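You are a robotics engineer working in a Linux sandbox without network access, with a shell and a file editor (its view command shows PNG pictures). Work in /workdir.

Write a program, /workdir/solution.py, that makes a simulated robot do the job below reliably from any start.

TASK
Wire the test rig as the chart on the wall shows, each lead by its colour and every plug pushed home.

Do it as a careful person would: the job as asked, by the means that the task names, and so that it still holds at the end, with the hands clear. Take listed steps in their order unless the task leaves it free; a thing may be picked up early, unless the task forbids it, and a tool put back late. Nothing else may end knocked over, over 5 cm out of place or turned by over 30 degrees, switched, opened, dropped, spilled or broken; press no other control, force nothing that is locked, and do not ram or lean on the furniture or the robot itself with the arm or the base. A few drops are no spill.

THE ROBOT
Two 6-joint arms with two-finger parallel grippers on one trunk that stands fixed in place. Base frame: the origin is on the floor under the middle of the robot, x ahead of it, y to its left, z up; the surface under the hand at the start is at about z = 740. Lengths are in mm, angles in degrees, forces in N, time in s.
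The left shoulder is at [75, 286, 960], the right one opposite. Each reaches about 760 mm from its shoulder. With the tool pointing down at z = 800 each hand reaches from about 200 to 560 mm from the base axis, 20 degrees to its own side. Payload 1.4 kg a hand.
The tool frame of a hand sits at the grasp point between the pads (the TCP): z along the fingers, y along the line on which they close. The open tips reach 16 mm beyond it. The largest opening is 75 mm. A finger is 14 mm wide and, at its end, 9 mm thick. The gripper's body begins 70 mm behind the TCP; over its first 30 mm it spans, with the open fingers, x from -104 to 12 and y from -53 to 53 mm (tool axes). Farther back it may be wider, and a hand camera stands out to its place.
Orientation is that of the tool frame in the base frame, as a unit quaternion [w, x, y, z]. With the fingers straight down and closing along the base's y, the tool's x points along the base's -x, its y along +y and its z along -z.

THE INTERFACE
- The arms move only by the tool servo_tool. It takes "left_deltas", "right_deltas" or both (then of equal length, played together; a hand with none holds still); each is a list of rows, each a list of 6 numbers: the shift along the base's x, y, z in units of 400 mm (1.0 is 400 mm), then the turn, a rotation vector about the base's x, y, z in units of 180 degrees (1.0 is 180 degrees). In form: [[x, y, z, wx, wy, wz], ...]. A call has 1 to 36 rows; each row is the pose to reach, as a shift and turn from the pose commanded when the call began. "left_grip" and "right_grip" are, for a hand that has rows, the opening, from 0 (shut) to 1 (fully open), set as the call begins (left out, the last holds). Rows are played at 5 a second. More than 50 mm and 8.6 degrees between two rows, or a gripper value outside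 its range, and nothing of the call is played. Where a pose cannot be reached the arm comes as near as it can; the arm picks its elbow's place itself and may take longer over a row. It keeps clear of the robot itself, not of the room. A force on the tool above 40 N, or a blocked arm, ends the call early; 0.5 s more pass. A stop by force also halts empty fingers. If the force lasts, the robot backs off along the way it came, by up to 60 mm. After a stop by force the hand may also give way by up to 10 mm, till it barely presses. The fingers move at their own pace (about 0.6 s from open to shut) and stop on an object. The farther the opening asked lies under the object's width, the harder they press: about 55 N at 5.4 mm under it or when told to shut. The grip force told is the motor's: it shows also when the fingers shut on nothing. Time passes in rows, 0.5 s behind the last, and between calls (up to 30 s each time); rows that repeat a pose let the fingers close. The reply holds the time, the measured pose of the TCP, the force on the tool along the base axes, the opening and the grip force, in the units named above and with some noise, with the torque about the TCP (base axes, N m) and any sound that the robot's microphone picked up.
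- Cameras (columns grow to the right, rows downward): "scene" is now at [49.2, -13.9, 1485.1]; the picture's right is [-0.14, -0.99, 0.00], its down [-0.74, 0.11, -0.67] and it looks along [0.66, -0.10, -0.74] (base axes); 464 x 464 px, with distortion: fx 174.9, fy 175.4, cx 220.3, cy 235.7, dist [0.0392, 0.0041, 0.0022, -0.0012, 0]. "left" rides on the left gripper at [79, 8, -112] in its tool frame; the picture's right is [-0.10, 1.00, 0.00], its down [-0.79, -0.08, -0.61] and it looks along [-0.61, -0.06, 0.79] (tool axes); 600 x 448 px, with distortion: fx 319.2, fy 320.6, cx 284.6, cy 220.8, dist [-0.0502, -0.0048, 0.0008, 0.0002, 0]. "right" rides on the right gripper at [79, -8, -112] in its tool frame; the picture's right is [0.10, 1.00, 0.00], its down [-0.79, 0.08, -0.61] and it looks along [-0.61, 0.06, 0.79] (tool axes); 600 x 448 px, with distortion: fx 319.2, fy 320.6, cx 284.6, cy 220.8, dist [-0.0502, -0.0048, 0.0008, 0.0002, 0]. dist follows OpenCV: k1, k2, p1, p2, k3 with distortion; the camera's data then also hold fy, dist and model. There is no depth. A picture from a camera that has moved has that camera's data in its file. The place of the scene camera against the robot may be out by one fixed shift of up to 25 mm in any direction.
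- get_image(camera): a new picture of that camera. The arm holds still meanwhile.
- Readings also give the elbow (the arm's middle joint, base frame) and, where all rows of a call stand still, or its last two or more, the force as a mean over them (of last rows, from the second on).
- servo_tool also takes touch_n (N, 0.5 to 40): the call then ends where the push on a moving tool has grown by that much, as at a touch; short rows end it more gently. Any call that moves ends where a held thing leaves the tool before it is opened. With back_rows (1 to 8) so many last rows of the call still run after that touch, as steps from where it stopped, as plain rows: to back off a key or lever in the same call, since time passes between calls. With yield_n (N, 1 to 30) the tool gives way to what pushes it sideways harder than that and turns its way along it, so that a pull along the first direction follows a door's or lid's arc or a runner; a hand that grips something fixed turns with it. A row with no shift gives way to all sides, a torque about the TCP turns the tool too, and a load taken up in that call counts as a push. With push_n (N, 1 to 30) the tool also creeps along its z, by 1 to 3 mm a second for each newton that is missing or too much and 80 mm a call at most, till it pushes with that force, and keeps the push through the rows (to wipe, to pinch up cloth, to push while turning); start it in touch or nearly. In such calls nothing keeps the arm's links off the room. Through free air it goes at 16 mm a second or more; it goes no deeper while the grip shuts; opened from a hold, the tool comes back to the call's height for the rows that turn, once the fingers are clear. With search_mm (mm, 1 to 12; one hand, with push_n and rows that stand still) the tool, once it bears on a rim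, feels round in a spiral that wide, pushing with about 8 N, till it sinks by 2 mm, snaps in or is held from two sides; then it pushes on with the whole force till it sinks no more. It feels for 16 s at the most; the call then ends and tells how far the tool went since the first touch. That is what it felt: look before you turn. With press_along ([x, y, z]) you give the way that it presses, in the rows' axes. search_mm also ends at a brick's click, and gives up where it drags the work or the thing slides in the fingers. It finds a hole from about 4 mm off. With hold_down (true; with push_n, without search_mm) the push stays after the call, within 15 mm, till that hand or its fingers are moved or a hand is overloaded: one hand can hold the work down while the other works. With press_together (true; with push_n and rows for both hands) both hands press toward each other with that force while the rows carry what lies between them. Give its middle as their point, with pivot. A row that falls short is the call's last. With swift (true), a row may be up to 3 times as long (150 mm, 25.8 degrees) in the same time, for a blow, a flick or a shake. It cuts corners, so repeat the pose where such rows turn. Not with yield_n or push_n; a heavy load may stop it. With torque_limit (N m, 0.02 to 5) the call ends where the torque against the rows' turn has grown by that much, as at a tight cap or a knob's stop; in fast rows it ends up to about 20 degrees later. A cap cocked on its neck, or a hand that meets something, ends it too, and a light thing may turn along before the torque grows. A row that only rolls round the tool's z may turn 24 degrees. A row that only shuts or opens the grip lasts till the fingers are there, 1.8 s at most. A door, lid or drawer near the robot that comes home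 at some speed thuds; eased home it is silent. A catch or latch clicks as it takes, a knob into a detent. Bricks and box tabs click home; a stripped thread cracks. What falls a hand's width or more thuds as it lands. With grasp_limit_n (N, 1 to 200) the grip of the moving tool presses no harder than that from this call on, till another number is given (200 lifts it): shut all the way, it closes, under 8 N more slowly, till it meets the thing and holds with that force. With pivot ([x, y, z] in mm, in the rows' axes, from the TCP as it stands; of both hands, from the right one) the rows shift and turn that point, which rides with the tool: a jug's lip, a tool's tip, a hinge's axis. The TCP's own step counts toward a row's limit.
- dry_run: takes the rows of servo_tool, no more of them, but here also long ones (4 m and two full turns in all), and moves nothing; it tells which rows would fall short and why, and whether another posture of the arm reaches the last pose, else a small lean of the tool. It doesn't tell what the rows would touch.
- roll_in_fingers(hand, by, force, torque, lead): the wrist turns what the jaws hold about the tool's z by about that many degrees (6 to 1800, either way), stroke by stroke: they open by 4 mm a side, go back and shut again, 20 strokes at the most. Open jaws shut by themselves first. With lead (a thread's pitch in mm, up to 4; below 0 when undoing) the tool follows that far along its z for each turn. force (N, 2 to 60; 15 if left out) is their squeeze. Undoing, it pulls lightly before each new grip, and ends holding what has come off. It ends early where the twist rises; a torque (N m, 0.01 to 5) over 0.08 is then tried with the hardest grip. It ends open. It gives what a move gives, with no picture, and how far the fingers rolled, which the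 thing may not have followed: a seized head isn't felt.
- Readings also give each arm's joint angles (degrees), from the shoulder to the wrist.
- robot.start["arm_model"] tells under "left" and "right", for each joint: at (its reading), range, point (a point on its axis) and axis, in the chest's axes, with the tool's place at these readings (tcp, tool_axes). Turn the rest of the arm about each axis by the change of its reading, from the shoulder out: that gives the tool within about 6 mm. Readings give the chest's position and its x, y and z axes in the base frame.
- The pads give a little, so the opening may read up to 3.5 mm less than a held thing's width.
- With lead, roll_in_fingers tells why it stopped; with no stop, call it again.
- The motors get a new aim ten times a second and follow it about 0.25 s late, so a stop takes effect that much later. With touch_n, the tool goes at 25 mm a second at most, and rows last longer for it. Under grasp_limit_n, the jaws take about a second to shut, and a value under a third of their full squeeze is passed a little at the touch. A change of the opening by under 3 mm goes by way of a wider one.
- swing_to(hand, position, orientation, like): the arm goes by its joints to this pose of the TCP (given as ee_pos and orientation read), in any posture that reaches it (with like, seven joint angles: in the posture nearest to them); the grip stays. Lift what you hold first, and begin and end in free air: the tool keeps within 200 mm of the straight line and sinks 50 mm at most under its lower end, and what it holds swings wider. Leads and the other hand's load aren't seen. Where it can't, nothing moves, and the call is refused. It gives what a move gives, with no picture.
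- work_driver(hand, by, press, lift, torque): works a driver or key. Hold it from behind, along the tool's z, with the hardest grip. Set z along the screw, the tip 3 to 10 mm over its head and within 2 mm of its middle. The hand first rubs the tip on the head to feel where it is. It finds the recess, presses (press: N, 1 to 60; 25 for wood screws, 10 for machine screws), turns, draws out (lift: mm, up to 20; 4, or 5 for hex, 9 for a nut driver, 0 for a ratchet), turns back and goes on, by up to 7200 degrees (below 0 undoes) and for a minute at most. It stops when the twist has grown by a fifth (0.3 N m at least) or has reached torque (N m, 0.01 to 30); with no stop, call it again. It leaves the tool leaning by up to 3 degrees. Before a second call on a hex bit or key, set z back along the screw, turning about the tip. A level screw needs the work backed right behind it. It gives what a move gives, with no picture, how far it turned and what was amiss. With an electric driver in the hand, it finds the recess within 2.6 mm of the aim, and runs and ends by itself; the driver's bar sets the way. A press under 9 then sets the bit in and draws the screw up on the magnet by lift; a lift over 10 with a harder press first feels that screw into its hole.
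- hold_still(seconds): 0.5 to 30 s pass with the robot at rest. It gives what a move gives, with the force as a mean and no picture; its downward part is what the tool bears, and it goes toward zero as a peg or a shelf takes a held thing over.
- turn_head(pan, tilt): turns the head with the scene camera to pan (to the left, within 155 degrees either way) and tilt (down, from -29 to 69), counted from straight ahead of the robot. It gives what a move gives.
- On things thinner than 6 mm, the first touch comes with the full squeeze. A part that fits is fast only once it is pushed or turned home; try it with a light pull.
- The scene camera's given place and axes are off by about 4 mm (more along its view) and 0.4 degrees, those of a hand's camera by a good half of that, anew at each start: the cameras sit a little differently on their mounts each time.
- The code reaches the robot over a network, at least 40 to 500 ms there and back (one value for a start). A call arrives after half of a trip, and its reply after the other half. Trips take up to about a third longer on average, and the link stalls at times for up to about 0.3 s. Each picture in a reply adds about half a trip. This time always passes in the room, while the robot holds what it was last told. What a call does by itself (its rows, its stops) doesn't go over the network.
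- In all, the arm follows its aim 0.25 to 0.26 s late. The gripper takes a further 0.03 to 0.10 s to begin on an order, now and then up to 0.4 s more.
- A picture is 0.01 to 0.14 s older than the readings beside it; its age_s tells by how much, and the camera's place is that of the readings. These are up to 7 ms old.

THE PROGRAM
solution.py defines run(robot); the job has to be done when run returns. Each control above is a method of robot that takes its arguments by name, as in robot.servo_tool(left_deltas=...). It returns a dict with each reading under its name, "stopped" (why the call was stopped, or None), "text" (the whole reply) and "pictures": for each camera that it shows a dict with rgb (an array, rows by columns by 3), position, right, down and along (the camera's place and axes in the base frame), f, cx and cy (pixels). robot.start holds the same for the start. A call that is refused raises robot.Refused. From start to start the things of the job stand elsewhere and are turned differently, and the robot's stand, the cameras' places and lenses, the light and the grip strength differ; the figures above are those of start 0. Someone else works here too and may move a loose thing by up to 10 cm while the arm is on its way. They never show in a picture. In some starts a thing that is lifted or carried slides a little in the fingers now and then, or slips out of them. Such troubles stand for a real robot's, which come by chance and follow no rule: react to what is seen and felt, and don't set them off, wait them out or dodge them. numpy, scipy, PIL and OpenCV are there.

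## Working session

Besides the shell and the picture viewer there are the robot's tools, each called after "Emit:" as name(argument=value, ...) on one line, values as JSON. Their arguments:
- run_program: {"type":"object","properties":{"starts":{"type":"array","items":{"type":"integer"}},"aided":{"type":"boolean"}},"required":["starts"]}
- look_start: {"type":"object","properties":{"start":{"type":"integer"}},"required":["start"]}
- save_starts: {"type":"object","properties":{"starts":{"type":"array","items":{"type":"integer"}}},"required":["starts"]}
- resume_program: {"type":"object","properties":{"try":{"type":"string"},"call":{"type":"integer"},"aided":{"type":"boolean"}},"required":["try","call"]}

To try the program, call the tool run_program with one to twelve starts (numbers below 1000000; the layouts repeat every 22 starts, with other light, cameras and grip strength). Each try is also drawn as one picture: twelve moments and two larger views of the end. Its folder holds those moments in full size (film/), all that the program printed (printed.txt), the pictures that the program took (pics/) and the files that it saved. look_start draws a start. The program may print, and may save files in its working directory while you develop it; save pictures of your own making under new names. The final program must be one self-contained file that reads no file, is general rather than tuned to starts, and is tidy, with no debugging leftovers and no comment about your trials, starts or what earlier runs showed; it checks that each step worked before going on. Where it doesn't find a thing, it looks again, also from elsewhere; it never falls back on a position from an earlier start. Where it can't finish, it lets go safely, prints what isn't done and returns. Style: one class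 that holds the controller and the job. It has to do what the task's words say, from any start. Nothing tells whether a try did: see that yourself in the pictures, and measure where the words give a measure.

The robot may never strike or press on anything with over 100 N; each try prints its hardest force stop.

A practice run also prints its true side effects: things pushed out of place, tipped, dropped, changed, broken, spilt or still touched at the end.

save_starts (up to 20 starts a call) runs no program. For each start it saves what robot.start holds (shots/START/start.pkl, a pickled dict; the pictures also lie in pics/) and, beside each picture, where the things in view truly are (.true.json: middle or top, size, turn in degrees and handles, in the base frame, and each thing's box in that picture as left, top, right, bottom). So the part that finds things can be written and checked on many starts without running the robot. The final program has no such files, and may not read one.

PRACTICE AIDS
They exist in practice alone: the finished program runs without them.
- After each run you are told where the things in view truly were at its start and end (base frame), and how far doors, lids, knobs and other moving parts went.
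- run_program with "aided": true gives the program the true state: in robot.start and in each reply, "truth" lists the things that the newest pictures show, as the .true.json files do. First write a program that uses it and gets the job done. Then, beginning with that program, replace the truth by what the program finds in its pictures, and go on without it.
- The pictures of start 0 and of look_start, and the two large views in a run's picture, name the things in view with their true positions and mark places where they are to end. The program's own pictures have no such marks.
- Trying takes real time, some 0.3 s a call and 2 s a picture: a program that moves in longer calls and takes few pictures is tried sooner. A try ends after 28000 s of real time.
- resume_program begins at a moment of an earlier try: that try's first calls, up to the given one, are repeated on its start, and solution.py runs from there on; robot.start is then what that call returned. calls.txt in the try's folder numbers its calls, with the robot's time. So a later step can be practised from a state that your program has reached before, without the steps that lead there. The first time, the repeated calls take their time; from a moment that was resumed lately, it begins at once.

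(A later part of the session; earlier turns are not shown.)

Emit:
run_program(starts=[188,236,258,252,274,210,232,239,250,261,283,305], aided=true)

```text
start 188: the program ran to its end; ended at 974 s after 485 calls; force stops 0; side effects: none; picture: runs/048_start188/film.png
truly, at the start (base frame, mm): red lead middle [312.0, 125.0, 743.0]; red plug middle [326.0, 299.0, 746.0], turned -5.0 degrees; red plug middle [298.0, -50.0, 746.0], turned 175.0 degrees; yellow lead middle [364.0, 155.0, 743.0]; yellow plug middle [364.0, 331.0, 746.0], turned 0.0 degrees; yellow plug middle [364.0, -22.0, 746.0], turned -180.0 degrees; blue lead middle [416.0, 148.0, 743.0]; blue plug middle [422.0, 325.0, 746.0], turned -2.0 degrees; blue plug middle [411.0, -28.0, 746.0], turned 178.0 degrees; green lead middle [342.0, -291.0, 743.0]; green plug middle [346.0, -115.0, 746.0], turned -1.0 degrees; green plug middle [339.0, -468.0, 746.0], turned 179.0 degrees; white lead middle [449.0, -264.0, 743.0]; white plug middle [394.0, -99.0, 746.0], turned 19.0 degrees; white plug middle [506.0, -429.0, 746.0], turned -161.0 degrees; purple lead middle [451.0, -184.0, 743.0]
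truly, at the end (base frame, mm): red lead middle [478.0, 195.0, 770.0]; red plug middle [544.0, 322.0, 782.0], turned -90.0 degrees; red plug middle [544.0, 70.0, 782.0], turned -90.0 degrees; yellow lead middle [476.0, 115.0, 772.0]; yellow plug middle [546.0, 240.0, 782.0], turned -90.0 degrees; yellow plug middle [546.0, -10.0, 782.0], turned -90.0 degrees; blue lead middle [455.0, 96.0, 760.0]; blue plug middle [545.0, 158.0, 782.0], turned -89.0 degrees; blue plug middle [545.0, 30.0, 782.0], turned -90.0 degrees; green lead middle [458.0, -175.0, 762.0]; green plug middle [545.0, -90.0, 782.0], turned -89.0 degrees; green plug middle [545.0, -258.0, 782.0], turned -90.0 degrees; white lead middle [477.0, -248.0, 773.0]; white plug middle [543.0, -130.0, 782.0], turned -90.0 degrees; white plug middle [543.0, -340.0, 782.0], turned -91.0 degrees; purple lead middle [479.0, -297.0, 764.0]
purple plug for SPEAKER: the purple plug does not sit right in the fingers
All plugs are home.
clock 973.9 calls 485 pics 134 real 1010

start 236: the program ran to its end; ended at 1140 s after 612 calls; force stops 0; side effects: none; picture: runs/048_start236/film.png
truly, at the start (base frame, mm): red lead middle [207.0, 85.0, 743.0]; red plug middle [219.0, 259.0, 746.0], turned -4.0 degrees; red plug middle [194.0, -90.0, 746.0], turned 176.0 degrees; yellow lead middle [290.0, 142.0, 743.0]; yellow plug middle [313.0, 316.0, 746.0], turned -7.0 degrees; yellow plug middle [267.0, -34.0, 746.0], turned 173.0 degrees; blue lead middle [399.0, 124.0, 743.0]; blue plug middle [410.0, 300.0, 746.0], turned -4.0 degrees; blue plug middle [387.0, -52.0, 746.0], turned 176.0 degrees; green lead middle [230.0, -343.0, 743.0]; green plug middle [243.0, -167.0, 746.0],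 turned -4.0 degrees; white lead middle [365.0, -236.0, 744.0]; white plug middle [317.0, -69.0, 746.0], turned 16.0 degrees; white plug middle [415.0, -403.0, 747.0], turned -163.0 degrees; purple lead middle [382.0, -319.0, 743.0]; purple plug middle [382.0, -144.0, 746.0], turned 1.0 degrees
truly, at the end (base frame, mm): red lead middle [377.0, 144.0, 773.0]; red plug middle [444.0, 272.0, 782.0], turned -90.0 degrees; red plug middle [444.0, 20.0, 782.0], turned -90.0 degrees; yellow lead middle [376.0, 66.0, 771.0]; yellow plug middle [445.0, 190.0, 782.0], turned -90.0 degrees; yellow plug middle [445.0, -59.0, 782.0], turned -92.0 degrees; blue lead middle [355.0, 46.0, 761.0]; blue plug middle [445.0, 108.0, 782.0], turned -90.0 degrees; blue plug middle [445.0, -20.0, 782.0], turned -90.0 degrees; green lead middle [359.0, -224.0, 762.0]; green plug middle [445.0, -140.0, 782.0], turned -88.0 degrees; green plug middle [445.0, -308.0, 782.0], turned -91.0 degrees; white lead middle [367.0, -287.0, 762.0]; white plug middle [443.0, -180.0, 782.0], turned -88.0 degrees; white plug middle [444.0, -390.0, 782.0], turned -91.0 degrees; purple lead middle [382.0, -347.0, 762.0]
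red plug for BATTERY: the plug is not home
While leaning the hand: the arm was stopped: stopped in row 7 (right hand): the held thing left the tool; the commanded pose is now the measured one
green plug for SERVO: the green plug does not sit right in the fingers
While leaning the hand: the arm was stopped: stopped in row 5 (right hand): the held thing left the tool; the commanded pose is now the measured one
green plug for SERVO: the green plug does not sit right in the fingers
All plugs are home.
clock 1139.8 calls 612 pics 178 real 1198

start 258: the program ran to its end; ended at 1115 s after 485 calls; force stops 1, the hardest at 40 N; side effects: none; picture: runs/048_start258/film.png
truly, at the start (base frame, mm): red lead middle [207.0, 85.0, 743.0]; red plug middle [219.0, 259.0, 746.0], turned -4.0 degrees; red plug middle [194.0, -90.0, 746.0], turned 176.0 degrees; yellow lead middle [290.0, 142.0, 743.0]; yellow plug middle [313.0, 316.0, 746.0], turned -7.0 degrees; yellow plug middle [267.0, -34.0, 746.0], turned 173.0 degrees; blue lead middle [399.0, 124.0, 743.0]; blue plug middle [410.0, 300.0, 746.0], turned -4.0 degrees; blue plug middle [387.0, -52.0, 746.0], turned 176.0 degrees; green lead middle [230.0, -343.0, 743.0]; green plug middle [243.0, -167.0, 746.0], turned -4.0 degrees; white lead middle [365.0, -236.0, 744.0]; white plug middle [317.0, -69.0, 746.0], turned 16.0 degrees; white plug middle [415.0, -403.0, 747.0], turned -163.0 degrees; purple lead middle [382.0, -319.0, 743.0]; purple plug middle [382.0, -144.0, 746.0], turned 1.0 degrees
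truly, at the end (base frame, mm): red lead middle [376.0, 145.0, 771.0]; red plug middle [443.0, 272.0, 781.0], turned -90.0 degrees; red plug middle [443.0, 21.0, 782.0], turned -91.0 degrees; yellow lead middle [377.0, 65.0, 771.0]; yellow plug middle [445.0, 190.0, 782.0], turned -90.0 degrees; yellow plug middle [445.0, -60.0, 782.0], turned -90.0 degrees; blue lead middle [355.0, 47.0, 761.0]; blue plug middle [445.0, 108.0, 782.0], turned -90.0 degrees; blue plug middle [445.0, -20.0, 782.0], turned -91.0 degrees; green lead middle [359.0, -224.0, 763.0]; green plug middle [445.0, -140.0, 782.0], turned -89.0 degrees; green plug middle [446.0, -308.0, 782.0], turned -90.0 degrees; white lead middle [367.0, -287.0, 762.0]; white plug middle [443.0, -180.0, 782.0], turned -90.0 degrees; white plug middle [444.0, -390.0, 782.0], turned -90.0 degrees; purple lead middle [381.0, -347.0, 764.0]
green plug for SERVO: the fingers did not shut on the green plug alone
green plug for SERVO: the arm was stopped: stopped in row 6 (right hand): the force on the tool passed its limit at 40 N (the readings are from after the stop); the commanded pose is now the measured one
All plugs are home.
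clock 1115.2 calls 485 pics 142 real 1125

start 252: the program ran to its end; ended at 888 s after 443 calls; force stops 0; side effects: none; picture: runs/048_start252/film.png
truly, at the start (base frame, mm): red lead middle [250.0, 184.0, 743.0]; red plug middle [248.0, 359.0, 746.0], turned 1.0 degrees; red plug middle [251.0, 9.0, 746.0], turned -179.0 degrees; yellow lead middle [292.0, 175.0, 743.0]; yellow plug middle [281.0, 350.0, 746.0], turned 4.0 degrees; yellow plug middle [304.0, -2.0, 746.0], turned -176.0 degrees; blue lead middle [391.0, 59.0, 743.0]; blue plug middle [364.0, 233.0, 746.0], turned 9.0 degrees; blue plug middle [418.0, -116.0, 746.0], turned -171.0 degrees; green lead middle [217.0, -279.0, 743.0]; green plug middle [245.0, -104.0, 746.0], turned -9.0 degrees; green plug middle [189.0, -453.0, 746.0], turned 171.0 degrees; white lead middle [372.0, -187.0, 744.0]; white plug middle [347.0, -14.0, 746.0], turned 12.0 degrees; white plug middle [417.0, -356.0, 746.0], turned -168.0 degrees; purple lead middle [388.0, -287.0, 743.0]
truly, at the end (base frame, mm): red lead middle [377.0, 196.0, 771.0]; red plug middle [444.0, 322.0, 782.0], turned -89.0 degrees; yellow lead middle [376.0, 116.0, 773.0]; yellow plug middle [445.0, 240.0, 782.0], turned -90.0 degrees; yellow plug middle [445.0, -9.0, 783.0], turned -92.0 degrees; blue lead middle [355.0, 97.0, 762.0]; blue plug middle [445.0, 158.0, 782.0], turned -90.0 degrees; blue plug middle [445.0, 30.0, 782.0], turned -90.0 degrees; green lead middle [360.0, -173.0, 763.0]; green plug middle [445.0, -90.0, 782.0], turned -90.0 degrees; green plug middle [445.0, -258.0, 782.0], turned -89.0 degrees; white lead middle [366.0, -234.0, 762.0]; white plug middle [443.0, -130.0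, 783.0], turned -89.0 degrees; white plug middle [443.0, -340.0, 782.0], turned -91.0 degrees; purple lead middle [381.0, -297.0, 763.0]; purple plug middle [446.0, -170.0, 782.0], turned -89.0 degrees
green plug for SERVO: the fingers did not shut on the green plug alone
All plugs are home.
clock 887.8 calls 443 pics 129 real 948

start 274: the program ran to its end; ended at 1021 s after 476 calls; force stops 0; side effects: none; picture: runs/048_start274/film.png
truly, at the start (base frame, mm): red lead middle [250.0, 184.0, 743.0]; red plug middle [248.0, 359.0, 746.0], turned 1.0 degrees; red plug middle [251.0, 9.0, 746.0], turned -179.0 degrees; yellow lead middle [292.0, 175.0, 743.0]; yellow plug middle [281.0, 350.0, 746.0], turned 4.0 degrees; yellow plug middle [304.0, -2.0, 746.0], turned -176.0 degrees; blue lead middle [391.0, 59.0, 743.0]; blue plug middle [364.0, 233.0, 746.0], turned 9.0 degrees; blue plug middle [418.0, -116.0, 746.0], turned -171.0 degrees; green lead middle [217.0, -279.0, 743.0]; green plug middle [245.0, -104.0, 746.0], turned -9.0 degrees; green plug middle [189.0, -453.0, 746.0], turned 171.0 degrees; white lead middle [372.0, -187.0, 744.0]; white plug middle [347.0, -14.0, 746.0], turned 12.0 degrees; white plug middle [417.0, -356.0, 746.0], turned -168.0 degrees; purple lead middle [388.0, -287.0, 743.0]
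truly, at the end (base frame, mm): red lead middle [376.0, 195.0, 769.0]; red plug middle [443.0, 322.0, 782.0], turned -88.0 degrees; red plug middle [443.0, 70.0, 781.0], turned -90.0 degrees; yellow lead middle [376.0, 116.0, 772.0]; yellow plug middle [445.0, 240.0, 781.0], turned -90.0 degrees; yellow plug middle [445.0, -9.0, 783.0], turned -91.0 degrees; blue lead middle [355.0, 97.0, 761.0]; blue plug middle [445.0, 158.0, 782.0], turned -90.0 degrees; blue plug middle [445.0, 30.0, 782.0], turned -90.0 degrees; green lead middle [358.0, -174.0, 762.0]; green plug middle [445.0, -90.0, 782.0], turned -89.0 degrees; green plug middle [445.0, -258.0, 782.0], turned -90.0 degrees; white lead middle [365.0, -235.0, 761.0]; white plug middle [443.0, -130.0, 781.0], turned -89.0 degrees; white plug middle [443.0, -339.0, 781.0], turned -92.0 degrees; purple lead middle [382.0, -297.0, 763.0]
All plugs are home.
clock 1021.3 calls 476 pics 130 real 1067

start 210: the program ran to its end; ended at 948 s after 471 calls; force stops 0; side effects: none; picture: runs/048_start210/film.png
truly, at the start (base frame, mm): red lead middle [312.0, 125.0, 743.0]; red plug middle [326.0, 299.0, 746.0], turned -5.0 degrees; red plug middle [298.0, -50.0, 746.0], turned 175.0 degrees; yellow lead middle [364.0, 155.0, 743.0]; yellow plug middle [364.0, 331.0, 746.0], turned 0.0 degrees; yellow plug middle [364.0, -22.0, 746.0], turned -180.0 degrees; blue lead middle [416.0, 148.0, 743.0]; blue plug middle [422.0, 325.0, 746.0], turned -2.0 degrees; blue plug middle [411.0, -28.0, 746.0], turned 178.0 degrees; green lead middle [342.0, -291.0, 743.0]; green plug middle [346.0, -115.0, 746.0], turned -1.0 degrees; green plug middle [339.0, -468.0, 746.0], turned 179.0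 degrees; white lead middle [449.0, -264.0, 743.0]; white plug middle [394.0, -99.0, 746.0], turned 19.0 degrees; white plug middle [506.0, -429.0, 746.0], turned -161.0 degrees; purple lead middle [451.0, -184.0, 743.0]
truly, at the end (base frame, mm): red lead middle [477.0, 195.0, 771.0]; red plug middle [543.0, 322.0, 782.0], turned -89.0 degrees; red plug middle [544.0, 70.0, 782.0], turned -90.0 degrees; yellow lead middle [476.0, 115.0, 772.0]; yellow plug middle [545.0, 240.0, 782.0], turned -90.0 degrees; yellow plug middle [546.0, -10.0, 782.0], turned -90.0 degrees; blue lead middle [455.0, 98.0, 761.0]; blue plug middle [545.0, 158.0, 782.0], turned -90.0 degrees; blue plug middle [545.0, 31.0, 782.0], turned -91.0 degrees; green lead middle [459.0, -175.0, 762.0]; green plug middle [545.0, -90.0, 782.0], turned -89.0 degrees; green plug middle [545.0, -258.0, 782.0], turned -90.0 degrees; white lead middle [476.0, -248.0, 772.0]; white plug middle [543.0, -131.0, 782.0], turned -89.0 degrees; white plug middle [543.0, -340.0, 782.0], turned -91.0 degrees; purple lead middle [480.0, -297.0, 763.0]
All plugs are home.
clock 948.2 calls 471 pics 126 real 985

start 232: the program ran to its end; ended at 797 s after 410 calls; force stops 0; side effects: none; picture: runs/048_start232/film.png
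truly, at the start (base frame, mm): red lead middle [312.0, 125.0, 743.0]; red plug middle [326.0, 299.0, 746.0], turned -5.0 degrees; red plug middle [298.0, -50.0, 746.0], turned 175.0 degrees; yellow lead middle [364.0, 155.0, 743.0]; yellow plug middle [364.0, 331.0, 746.0], turned 0.0 degrees; yellow plug middle [364.0, -22.0, 746.0], turned -180.0 degrees; blue lead middle [416.0, 148.0, 743.0]; blue plug middle [422.0, 325.0, 746.0], turned -2.0 degrees; blue plug middle [411.0, -28.0, 746.0], turned 178.0 degrees; green lead middle [342.0, -291.0, 743.0]; green plug middle [346.0, -115.0, 746.0], turned -1.0 degrees; green plug middle [339.0, -468.0, 746.0], turned 179.0 degrees; white lead middle [449.0, -264.0, 743.0]; white plug middle [394.0, -99.0, 746.0], turned 19.0 degrees; white plug middle [506.0, -429.0, 746.0], turned -161.0 degrees; purple lead middle [451.0, -184.0, 743.0]
truly, at the end (base frame, mm): red lead middle [477.0, 196.0, 771.0]; red plug middle [544.0, 322.0, 782.0], turned -90.0 degrees; red plug middle [544.0, 70.0, 782.0], turned -90.0 degrees; yellow lead middle [476.0, 115.0, 773.0]; yellow plug middle [545.0, 240.0, 782.0], turned -90.0 degrees; yellow plug middle [545.0, -10.0, 783.0], turned -91.0 degrees; blue lead middle [455.0, 97.0, 762.0]; blue plug middle [545.0, 158.0, 782.0], turned -90.0 degrees; blue plug middle [545.0, 30.0, 782.0], turned -90.0 degrees; green lead middle [458.0, -176.0, 763.0]; green plug middle [545.0, -90.0, 782.0], turned -89.0 degrees; green plug middle [545.0, -258.0, 782.0], turned -89.0 degrees; white lead middle [477.0, -248.0, 772.0]; white plug middle [543.0, -130.0, 782.0], turned -90.0 degrees; white plug middle [543.0, -340.0, 782.0], turned -90.0 degrees; purple lead middle [480.0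, -297.0, 764.0]
All plugs are home.
clock 797.1 calls 410 pics 116 real 831

start 239: the program ran to its end; ended at 1371 s after 739 calls; force stops 3, the hardest at 40 N; side effects: none; picture: runs/048_start239/film.png
truly, at the start (base frame, mm): red lead middle [227.0, 189.0, 743.0]; red plug middle [244.0, 363.0, 746.0], turned -6.0 degrees; red plug middle [210.0, 15.0, 746.0], turned 174.0 degrees; yellow lead middle [355.0, 115.0, 747.0]; yellow plug middle [310.0, 287.0, 746.0], turned 15.0 degrees; yellow plug middle [399.0, -55.0, 746.0], turned -165.0 degrees; blue lead middle [369.0, 192.0, 743.0]; blue plug middle [356.0, 368.0, 746.0], turned 4.0 degrees; blue plug middle [381.0, 16.0, 746.0], turned -176.0 degrees; green lead middle [218.0, -258.0, 743.0]; green plug middle [247.0, -84.0, 746.0], turned -10.0 degrees; green plug middle [189.0, -432.0, 746.0], turned 170.0 degrees; white lead middle [304.0, -178.0, 743.0]; white plug middle [327.0, -5.0, 746.0], turned -7.0 degrees; white plug middle [281.0, -351.0, 746.0], turned 173.0 degrees; purple lead middle [355.0, -251.0, 743.0]
truly, at the end (base frame, mm): red lead middle [380.0, 195.0, 764.0]; red plug middle [444.0, 322.0, 782.0], turned -89.0 degrees; red plug middle [444.0, 70.0, 782.0], turned -91.0 degrees; yellow lead middle [382.0, 117.0, 759.0]; yellow plug middle [445.0, 240.0, 782.0], turned -91.0 degrees; yellow plug middle [445.0, -9.0, 781.0], turned -92.0 degrees; blue lead middle [356.0, 103.0, 763.0]; blue plug middle [445.0, 158.0, 781.0], turned -90.0 degrees; blue plug middle [445.0, 30.0, 782.0], turned -90.0 degrees; green lead middle [358.0, -174.0, 764.0]; green plug middle [445.0, -90.0, 782.0], turned -90.0 degrees; green plug middle [445.0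, -258.0, 782.0], turned -90.0 degrees; white lead middle [366.0, -237.0, 764.0]; white plug middle [443.0, -131.0, 783.0], turned -89.0 degrees; white plug middle [443.0, -340.0, 782.0], turned -90.0 degrees; purple lead middle [380.0, -297.0, 766.0]
While leaning the hand: the arm was stopped: stopped in row 5 (left hand): the force on the tool passed its limit at 40 N (the readings are from after the stop); the commanded pose is now the measured one
red plug for BATTERY: the red plug did not go into BATTERY
blue plug for SONAR: the blue plug did not go into SONAR
While laying a plug down: the arm was stopped: stopped in row 1 (left hand): the force on the tool passed its limit at 40 N (the readings are from after the stop); the commanded pose is now the measured one
blue plug for SONAR: the arm was stopped: stopped in row 1 (left hand): the force on the tool passed its limit at 40 N (the readings are from after the stop); the commanded pose is now the measured one
All plugs are home.
clock 1371.2 calls 739 pics 204 real 1534

start 250: the program ran to its end; ended at 898 s after 427 calls; force stops 0; side effects: none; picture: runs/048_start250/film.png
truly, at the start (base frame, mm): red lead middle [269.0, -11.0, 743.0]; red plug middle [239.0, 161.0, 746.0], turned 10.0 degrees; red plug middle [300.0, -183.0, 746.0], turned -170.0 degrees; yellow lead middle [400.0, 81.0, 744.0]; yellow plug middle [461.0, 245.0, 746.0], turned -16.0 degrees; yellow plug middle [355.0, -87.0, 746.0], turned 174.0 degrees; blue lead middle [426.0, 86.0, 743.0]; blue plug middle [401.0, 262.0, 746.0], turned 1.0 degrees; blue plug middle [448.0, -90.0, 746.0], turned -177.0 degrees; green lead middle [276.0, -389.0, 743.0]; green plug middle [252.0, -214.0, 746.0],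 turned 8.0 degrees; green plug middle [300.0, -564.0, 746.0], turned -172.0 degrees; white lead middle [456.0, -357.0, 743.0]; white plug middle [438.0, -183.0, 746.0], turned 6.0 degrees; white plug middle [473.0, -530.0, 746.0], turned -174.0 degrees; purple lead middle [408.0, -302.0, 743.0]
truly, at the end (base frame, mm): red lead middle [427.0, 96.0, 772.0]; red plug middle [494.0, 222.0, 782.0], turned -90.0 degrees; red plug middle [494.0, -30.0, 783.0], turned -91.0 degrees; yellow lead middle [427.0, 16.0, 769.0]; yellow plug middle [495.0, 140.0, 782.0], turned -89.0 degrees; yellow plug middle [495.0, -109.0, 782.0], turned -91.0 degrees; blue lead middle [405.0, 1.0, 761.0]; blue plug middle [495.0, 58.0, 782.0], turned -90.0 degrees; blue plug middle [495.0, -69.0, 782.0], turned -91.0 degrees; green lead middle [409.0, -274.0, 763.0]; green plug middle [495.0, -190.0, 782.0], turned -89.0 degrees; green plug middle [495.0, -357.0, 782.0], turned -91.0 degrees; white lead middle [418.0, -334.0, 763.0]; white plug middle [493.0, -230.0, 782.0], turned -90.0 degrees; white plug middle [494.0, -440.0, 782.0], turned -91.0 degrees; purple lead middle [429.0, -397.0, 766.0]
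All plugs are home.
clock 897.9 calls 427 pics 122 real 944

start 261: the program ran to its end; ended at 1013 s after 535 calls; force stops 0; side effects: none; picture: runs/048_start261/film.png
truly, at the start (base frame, mm): red lead middle [227.0, 189.0, 743.0]; red plug middle [244.0, 363.0, 746.0], turned -6.0 degrees; red plug middle [210.0, 15.0, 746.0], turned 174.0 degrees; yellow lead middle [355.0, 115.0, 747.0]; yellow plug middle [310.0, 287.0, 746.0], turned 15.0 degrees; yellow plug middle [399.0, -55.0, 746.0], turned -165.0 degrees; blue lead middle [369.0, 192.0, 743.0]; blue plug middle [356.0, 368.0, 746.0], turned 4.0 degrees; blue plug middle [381.0, 16.0, 746.0], turned -176.0 degrees; green lead middle [218.0, -258.0, 743.0]; green plug middle [248.0, -84.0, 746.0], turned -9.0 degrees; green plug middle [189.0, -432.0, 746.0], turned 171.0 degrees; white lead middle [304.0, -178.0, 743.0]; white plug middle [327.0, -5.0, 746.0], turned -7.0 degrees; white plug middle [281.0, -351.0, 746.0], turned 173.0 degrees; purple lead middle [355.0, -250.0, 743.0]
truly, at the end (base frame, mm): red lead middle [380.0, 196.0, 765.0]; red plug middle [444.0, 322.0, 782.0], turned -89.0 degrees; red plug middle [444.0, 71.0, 782.0], turned -91.0 degrees; yellow lead middle [380.0, 117.0, 762.0]; yellow plug middle [445.0, 240.0, 782.0], turned -90.0 degrees; yellow plug middle [445.0, -9.0, 782.0], turned -92.0 degrees; blue lead middle [355.0, 98.0, 762.0]; blue plug middle [445.0, 158.0, 782.0], turned -90.0 degrees; blue plug middle [445.0, 31.0, 782.0], turned -91.0 degrees; green lead middle [359.0, -174.0, 763.0]; green plug middle [445.0, -90.0, 782.0], turned -89.0 degrees; green plug middle [446.0, -258.0, 782.0], turned -90.0 degrees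; white lead middle [367.0, -237.0, 763.0]; white plug middle [443.0, -130.0, 782.0], turned -89.0 degrees; white plug middle [444.0, -340.0, 782.0], turned -90.0 degrees; purple lead middle [379.0, -296.0, 765.0]
All plugs are home.
clock 1012.5 calls 535 pics 159 real 1070

start 283: the program ran to its end; ended at 1339 s after 594 calls; force stops 3, the hardest at 40 N; side effects: none; picture: runs/048_start283/film.png
truly, at the start (base frame, mm): red lead middle [227.0, 189.0, 743.0]; red plug middle [244.0, 363.0, 746.0], turned -6.0 degrees; red plug middle [210.0, 15.0, 746.0], turned 174.0 degrees; yellow lead middle [355.0, 115.0, 747.0]; yellow plug middle [310.0, 287.0, 746.0], turned 15.0 degrees; yellow plug middle [399.0, -55.0, 746.0], turned -165.0 degrees; blue lead middle [369.0, 192.0, 743.0]; blue plug middle [356.0, 368.0, 746.0], turned 4.0 degrees; blue plug middle [381.0, 16.0, 746.0], turned -176.0 degrees; green lead middle [218.0, -258.0, 743.0]; green plug middle [248.0, -84.0, 746.0], turned -9.0 degrees; green plug middle [189.0, -432.0, 746.0], turned 171.0 degrees; white lead middle [304.0, -178.0, 743.0]; white plug middle [327.0, -5.0, 746.0], turned -7.0 degrees; white plug middle [281.0, -351.0, 746.0], turned 173.0 degrees; purple lead middle [355.0, -250.0, 743.0]
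truly, at the end (base frame, mm): red lead middle [379.0, 195.0, 763.0]; red plug middle [442.0, 322.0, 781.0], turned -90.0 degrees; red plug middle [444.0, 70.0, 782.0], turned -91.0 degrees; yellow lead middle [386.0, 112.0, 761.0]; yellow plug middle [445.0, 240.0, 782.0], turned -90.0 degrees; yellow plug middle [445.0, -10.0, 781.0], turned -90.0 degrees; blue lead middle [355.0, 98.0, 761.0]; blue plug middle [445.0, 158.0, 782.0], turned -90.0 degrees; blue plug middle [445.0, 30.0, 782.0], turned -90.0 degrees; green lead middle [358.0, -174.0, 764.0]; green plug middle [446.0, -90.0, 782.0], turned -90.0 degrees; green plug middle [446.0, -258.0, 782.0], turned -90.0 degrees; white lead middle [367.0, -236.0, 763.0]; white plug middle [443.0, -130.0, 783.0], turned -88.0 degrees; white plug middle [444.0, -340.0, 782.0], turned -91.0 degrees; purple lead middle [379.0, -297.0, 766.0]
While pushing: the arm was stopped: stopped in row 16 (left hand): the arm was blocked (hand on something outside); the commanded pose is now the measured one
While pushing: the arm was stopped: stopped in row 16 (left hand): the force on the tool passed its limit at 40 N (the readings are from after the stop); the commanded pose is now the measured one
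While pushing: the arm was stopped: stopped in row 16 (left hand): the force on the tool passed its limit at 40 N (the readings are from after the stop); the commanded pose is now the measured one
While pushing: the arm was stopped: stopped in row 16 (left hand): the arm was blocked (hand on something outside); the commanded pose is now the measured one
While pushing: the arm was stopped: stopped in row 16 (left hand): the arm was blocked (hand on something outside); the commanded pose is now the measured one
While leaning the hand: the arm was stopped: stopped in row 11 (right hand): the force on the tool passed its limit at 40 N (the readings are from after the stop); the commanded pose is now the measured one
green plug for SERVO: the fingers did not get around the green plug again
All plugs are home.
clock 1338.8 calls 594 pics 161 real 1321

start 305: the program ran to its end; ended at 957 s after 486 calls; force stops 1, the hardest at 40 N; side effects: none; picture: runs/048_start305/film.png
truly, at the start (base frame, mm): red lead middle [227.0, 189.0, 743.0]; red plug middle [244.0, 363.0, 746.0], turned -6.0 degrees; red plug middle [210.0, 15.0, 746.0], turned 174.0 degrees; yellow lead middle [355.0, 115.0, 747.0]; yellow plug middle [310.0, 287.0, 746.0], turned 15.0 degrees; yellow plug middle [399.0, -55.0, 746.0], turned -165.0 degrees; blue lead middle [369.0, 192.0, 743.0]; blue plug middle [356.0, 368.0, 746.0], turned 4.0 degrees; blue plug middle [381.0, 16.0, 746.0], turned -176.0 degrees; green lead middle [218.0, -258.0, 743.0]; green plug middle [248.0, -84.0, 746.0], turned -9.0 degrees; white lead middle [304.0, -178.0, 743.0]; white plug middle [327.0, -5.0, 746.0], turned -7.0 degrees; white plug middle [281.0, -351.0, 746.0], turned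 173.0 degrees; purple lead middle [355.0, -250.0, 743.0]; purple plug middle [304.0, -81.0, 746.0], turned 17.0 degrees
truly, at the end (base frame, mm): red lead middle [379.0, 195.0, 766.0]; red plug middle [444.0, 322.0, 782.0], turned -90.0 degrees; red plug middle [443.0, 71.0, 782.0], turned -91.0 degrees; yellow lead middle [379.0, 118.0, 765.0]; yellow plug middle [445.0, 240.0, 782.0], turned -91.0 degrees; yellow plug middle [445.0, -9.0, 782.0], turned -92.0 degrees; blue lead middle [355.0, 98.0, 762.0]; blue plug middle [445.0, 158.0, 782.0], turned -90.0 degrees; blue plug middle [445.0, 31.0, 782.0], turned -91.0 degrees; green lead middle [358.0, -175.0, 762.0]; green plug middle [445.0, -90.0, 782.0], turned -89.0 degrees; green plug middle [445.0, -258.0, 781.0], turned -89.0 degrees; white lead middle [367.0, -236.0, 763.0]; white plug middle [443.0, -130.0, 782.0], turned -90.0 degrees; white plug middle [444.0, -340.0, 782.0], turned -90.0 degrees; purple lead middle [379.0, -297.0, 766.0]
While leaning the hand: the arm was stopped: stopped in row 5 (left hand): the force on the tool passed its limit at 40 N (the readings are from after the stop); the commanded pose is now the measured one
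While pushing: the arm was stopped: stopped in row 16 (left hand): the arm was blocked (hand on something outside); the commanded pose is now the measured one
All plugs are home.
clock 956.6 calls 486 pics 136 real 1036
```

```bash
cd /workdir && grep -n "=====\|gap BATT\|##\|heard" runs/048_start283/log.txt | cut -c1-210 | head -70
```

```text
3:  31/ 13 ===== red POWER clock 64.4 real 58
23:  67/ 24   heard snap
28:  73/ 25 ===== red BATTERY clock 152.6 real 160
50: 114/ 36   gap BATTERY [(1.2, 0.47), (1.9, 0.52), (6.9, 0.53), (6.9, 0.46), (7.2, 0.44)] cover 0.99 rig 0.82 T[437 321 780] -88.0 95
54: 120/ 37   heard snap
57: 126/ 38   gap BATTERY [(1.5, 0.64), (1.7, 0.65), (1.8, 0.61), (2.6, 0.56), (7.6, 0.39)] cover 0.99 rig 0.9 T[443 322 781] -90.0 94
59: 126/ 38 ===== yellow B clock 277.3 real 284
74: 145/ 44   heard snap
79: 151/ 45 ===== yellow JOYSTICK clock 335.2 real 341
96:## While pushing: the arm was stopped: stopped in row 16 (left hand): the arm was blocked (hand on something outside); the commanded pose is now the measured one
107:## While pushing: the arm was stopped: stopped in row 16 (left hand): the force on the tool passed its limit at 40 N (the readings are from after the stop); the commanded pose is now the measured one
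118:## While pushing: the arm was stopped: stopped in row 16 (left hand): the force on the tool passed its limit at 40 N (the readings are from after the stop); the commanded pose is now the measured one
129:## While pushing: the arm was stopped: stopped in row 16 (left hand): the arm was blocked (hand on something outside); the commanded pose is now the measured one
140:## While pushing: the arm was stopped: stopped in row 16 (left hand): the arm was blocked (hand on something outside); the commanded pose is now the measured one
146: 236/ 62   heard snap
151: 242/ 63 ===== blue SONAR clock 548.5 real 554
166: 264/ 69   heard snap
171: 270/ 70 ===== blue A clock 614.1 real 614
188: 296/ 78   heard snap
193: 302/ 79 ===== purple SPEAKER clock 679.3 real 682
208: 327/ 85   heard snap
213: 333/ 86 ===== purple SOUND clock 749.3 real 751
228: 354/ 92   heard snap
240: 373/ 95 ===== white CAMERA clock 848.6 real 846
257: 404/104   heard snap
263: 411/105 ===== white USB clock 936.7 real 949
278: 432/111   heard snap
283: 438/112 ===== green SERVO clock 997.7 real 1011
295:## While leaning the hand: the arm was stopped: stopped in row 11 (right hand): the force on the tool passed its limit at 40 N (the readings are from after the stop); the commanded pose is now the measured 
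299:## green plug for SERVO: the fingers did not get around the green plug again
300: 477/124 ===== green SERVO clock 1077.7 real 1102
332: 533/139   heard snap
337: 539/140 ===== green D clock 1206.2 real 1220
352: 559/146   heard snap
380: 593/160   gap BATTERY [(1.6, 0.69), (1.6, 0.69), (1.4, 0.67), (2.6, 0.52), (10.4, 0.35)] cover 1.0 rig 0.89 T[442 322 781] -90.0 94
382:## All plugs are home.
383:## clock 1338.8 calls 594 pics 161 real 1321
```

```bash
cd /workdir && awk '/===== red BATTERY/{p=1} /===== red POWER/{p=0} p' runs/048_start283/log.txt | cut -c1-190 | head -90
```

```text
  73/ 25 ===== red BATTERY clock 152.6 real 160
  75/ 26 seen red [-212 413] [('[-203 380]', 105, '[1.05 0.00]')]
  77/ 27 taking red left [0 -15 0] ('to', '[-150 402]', 60, True)
  79/ 28   hover ('[-204.0 382.0 -37.2]', 106, '[1.11 0.89]')
  81/ 29   at [-204.1 382.0 -35.4] 106 0.7 miss [1.4 0.2 12.3]
  83/ 30   at [-204.1 381.8 -35.8] 106 0.64 miss [0.4 1.6 1.9]
  84/ 30   width 11.4 49.7
  89/ 31   hover ('[-151.2 399.3 -35.8]', 77, '[1.04 0.68]')
  91/ 32   at [-148.2 398.2 -36.0] 77 0.82 miss [-1.2 0.9 3.8]
  93/ 33   at [-150.9 399.3 -35.7] 77 0.92 miss [2.7 1.3 1.3]
  95/ 33   width 11.3 50.3
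  98/ 34   rig 0.69 376 [1.2 -0.5] [-1.5 1.5 -0.5 0.3 0.2 0.0]
 100/ 35   rig 0.82 368 [0.5 0.3 0.5 0.1 -0.1 -0.0]
 100/ 35   held 0.87 35 [-0.3 -1.0 -5.2]
 100/ 35   before [-5.6 -0.5 1.9]
 101/ 35   push 0.0 [-0.2 -1.5 2.4] T[425 320 784] -90.0 92
 104/ 35   trimmed [0.5 0.2 2.0] T[425 322 784] -90.0 92
 105/ 35   push 3.5 [9.0 -0.1 9.2] T[434 322 791] -90.0 94
 106/ 35   push 3.5 [12.0 -0.0 -1.0] T[437 322 781] -90.0 92
 107/ 35   push 17.5 [12.5 0.1 -0.9] T[437 322 781] -90.0 92
 108/ 35   push 24.5 [12.3 -0.3 -1.0] T[437 322 781] -90.0 92
 109/ 35   push 3.5 [12.4 -0.1 -0.1] T[437 322 781] -90.0 92
 114/ 36   gap BATTERY [(1.2, 0.47), (1.9, 0.52), (6.9, 0.53), (6.9, 0.46), (7.2, 0.44)] cover 0.99 rig 0.82 T[437 321 780] -88.0 95
 114/ 36   inspect BATTERY [0 0 80] 0.82 206 [0.3 1.2 -0.3 0.1 -0.0 0.1]
 118/ 37   width 11.0 49.6
 119/ 37   push 3.5 [2.7 -0.1 -0.5] T[437 322 780] -91.0 96
 120/ 37   heard snap
 120/ 37   push 17.5 [8.2 0.2 -0.8] T[443 322 780] -91.0 97
 121/ 37   push 3.5 [8.7 0.2 -0.3] T[443 322 780] -91.0 97
 126/ 38   gap BATTERY [(1.5, 0.64), (1.7, 0.65), (1.8, 0.61), (2.6, 0.56), (7.6, 0.39)] cover 0.99 rig 0.9 T[443 322 781] -90.0 94
 126/ 38   inspect BATTERY [0 0 80] 0.9 221 [0.4 1.2 -0.0 0.1 -0.1 0.1]
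 126/ 38 ===== yellow B clock 277.3 real 284
 128/ 39 seen yellow [-58 -4] [('[-58 -4]', -76, '[1.10 0.00]')]
 128/ 39 taking yellow left [0 -45 0] 
 130/ 40   hover ('[-58.3 -6.8 -36.6]', -74, '[1.07 0.79]')
 132/ 41   at [-58.8 -5.8 -33.6] -74 0.81 miss [0.9 -0.2 12.1]
 134/ 42   at [-58.9 -5.7 -34.3] -75 0.77 miss [-0.4 -1.0 0.3]
 135/ 42   width 15.7 50.2
 139/ 43   rig 0.92 789 [0.0 0.8] [0.4 -0.3 -0.1 -0.1 -0.0 0.1]
 141/ 44   rig 0.89 658 [0.1 -0.1 0.4 -0.0 -0.0 -0.0]
 141/ 44   held 0.95 63 [0.2 -0.3 0.1]
 141/ 44   before [-4.1 0.2 2.7]
 142/ 44   push 0.0 [0.4 0.0 5.0] T[432 -10 786] -90.0 92
 142/ 44   trimmed [0.4 0.0 5.0] T[432 -10 786] -90.0 92
 143/ 44   push 3.5 [0.9 0.7 4.4] T[433 -9 787] -90.0 92
 144/ 44   push 3.5 [8.6 0.5 -0.1] T[440 -10 782] -90.0 90
 145/ 44   heard snap
 145/ 44   push 17.5 [14.4 0.2 0.3] T[445 -10 782] -90.0 90
 146/ 44   push 3.5 [14.7 0.8 0.5] T[445 -10 782] -90.0 90
 151/ 45   gap B [(0.2, 0.62), (0.2, 0.65), (0.2, 0.63), (5.9, 0.35), (10.6, 0.33)] cover 0.99 rig 0.7 T[445 -10 782] -90.0 90
 151/ 45   inspect B [0 0 -80] 0.7 245 [0.7 -0.9 0.8 -0.1 -0.3 -0.1]
 151/ 45 ===== yellow JOYSTICK clock 335.2 real 341
 153/ 46 seen yellow [-146 338] [('[-151 312]', 86, '[1.10 0.00]')]
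 153/ 46 taking yellow left [-3 -40 -10] 
 155/ 47   hover ('[-151.4 315.9 -35.7]', 88, '[1.06 0.85]')
 157/ 48   at [-151.4 316.4 -34.9] 88 0.94 miss [1.9 1.4 12.5]
 159/ 49   at [-152.0 315.6 -34.0] 88 0.73 miss [1.5 0.3 0.8]
 160/ 49   width 15.9 50.4
 163/ 50   rig 0.88 579 [0.0 0.0] [-0.2 -0.3 -0.4 0.1 0.0 -0.1]
 165/ 51   rig 0.88 450 [-0.0 0.4 0.2 0.1 -0.1 0.0]
 165/ 51   held 0.81 42 [-0.3 0.6 -6.6]
 165/ 51   again [-6.5 0.5 6.5]
 167/ 52   before [-5.3 -0.1 2.8]
 168/ 52   push 0.0 [0.3 -0.4 3.7] T[428 239 786] -90.0 88
 170/ 52   trimmed [-0.1 -0.3 3.3] T[428 240 786] -90.0 87
 171/ 52   push 3.5 [3.9 -1.0 5.7] T[433 239 788] -90.0 88
 172/ 52   push 3.5 [10.3 0.0 0.3] T[439 240 783] -90.0 88
 173/ 52   push 17.5 [10.3 0.1 0.6] T[438 240 783] -90.0 87
## While pushing: the arm was stopped: stopped in row 16 (left hand): the arm was blocked (hand on something outside); the commanded pose is now the measured one
 176/ 52   push 3.5 [8.7 0.2 0.8] T[437 240 784] -90.0 86
 178/ 53   rig 0.92 592 [0.0 -0.2] [-0.0 0.2 -0.3 0.0 0.0 0.0]
 180/ 54   rig 0.9 451 [0.2 -0.1 0.3 -0.0 -0.1 0.0]
 180/ 54   held 0.75 46 [0.1 -0.3 0.7]
 180/ 54   before [-5.9 0.6 0.7]
 181/ 54   push 0.0 [0.5 1.2 3.8] T[429 242 787] -90.0 87
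 182/ 54   trimmed [0.3 -0.1 3.6] T[429 240 787] -90.0 86
 183/ 54   push 3.5 [3.8 -0.5 5.1] T[433 240 788] -90.0 87
 184/ 54   push 3.5 [9.8 0.1 -0.0] T[439 240 783] -90.0 87
 185/ 54   push 17.5 [10.1 0.3 0.0] T[438 240 784] -90.0 86
## While pushing: the arm was stopped: stopped in row 16 (left hand): the force on the tool passed its limit at 40 N (the readings are from after the stop); the commanded pose is now the mea
 188/ 54   push 3.5 [8.7 -0.3 0.5] T[437 240 784] -90.0 85
 190/ 55   rig 0.94 616 [0.0 0.0] [-0.1 0.2 -0.2 0.0 0.0 0.0]
 192/ 56   rig 0.91 454 [-0.0 -0.4 0.2 0.0 -0.0 -0.1]
 192/ 56   held 0.67 42 [0.1 -0.3 1.7]
 192/ 56   before [-5.8 1.4 0.6]
 193/ 56   push 0.0 [0.5 1.9 4.0] T[428 242 787] -90.0 87
 195/ 56   trimmed [1.4 0.7 4.2] T[429 241 788] -90.0 87
 196/ 56   push 3.5 [4.1 0.1 5.7] T[433 240 790] -90.0 87
 197/ 56   push 3.5 [10.1 0.5 -0.6] T[439 240 783] -90.0 87
 198/ 56   push 17.5 [10.3 0.6 -0.7] T[439 240 784] -90.0 86
```

```bash
cd /workdir && sed -n 140,150p runs/048_start283/log.txt | cut -c1-200; cat t3.py | head -40; python t3.py 048_start283 "[52,54,56,60,62,63]"
```

```text
## While pushing: the arm was stopped: stopped in row 16 (left hand): the arm was blocked (hand on something outside); the commanded pose is now the measured one
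 225/ 60   push 3.5 [11.1 0.1 0.3] T[439 240 784] -89.0 86
 230/ 61   gap JOYSTICK [(0.4, 0.35), (5.4, 0.76), (5.4, 0.78), (5.6, 0.65), (5.6, 0.68)] cover 0.98 rig 0.66 T[439 239 783] -88.0 88
 230/ 61   inspect JOYSTICK [0 0 80] 0.66 211 [-0.3 0.5 0.4 -0.0 0.0 0.2]
 234/ 62   width 15.4 49.6
 235/ 62   push 3.5 [7.1 0.0 -0.6] T[439 240 783] -90.0 88
 236/ 62   heard snap
 236/ 62   push 17.5 [13.4 -0.0 -0.5] T[445 240 783] -90.0 88
 237/ 62   push 3.5 [14.1 -0.1 0.2] T[445 240 783] -90.0 88
 242/ 63   gap JOYSTICK [(-0.4, 0.62), (-0.4, 0.62), (-0.4, 0.6), (9.5, 0.27), (11.7, 0.32)] cover 0.99 rig 0.73 T[445 240 783] -90.0 88
 242/ 63   inspect JOYSTICK [0 0 80] 0.73 235 [0.0 0.6 0.6 -0.0 -0.0 0.2]
from off import *
from tools import mont
L=record(sys.argv[1]); P=[(k['camera'],r) for n,k,r in L if n=='get_image']; ims=[]
for j in eval(sys.argv[2]):
    c,r=P[j]; i=cv2.imdecode(np.frombuffer(r['pictures'][c]['rgb'],np.uint8),1)[:,:,::-1]
    i=np.ascontiguousarray((255*((i if c=='scene' else i[::-1,::-1])[:448]/255)**.7).astype(np.uint8)); cv2.putText(i,str(j),(5,30),0,1,(0,255,255),2); ims.append(i)
cv2.imwrite('tmp/a.png',mont(ims,3 if len(ims)>4 else 2,0.7 if len(ims)>4 else 1))
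```

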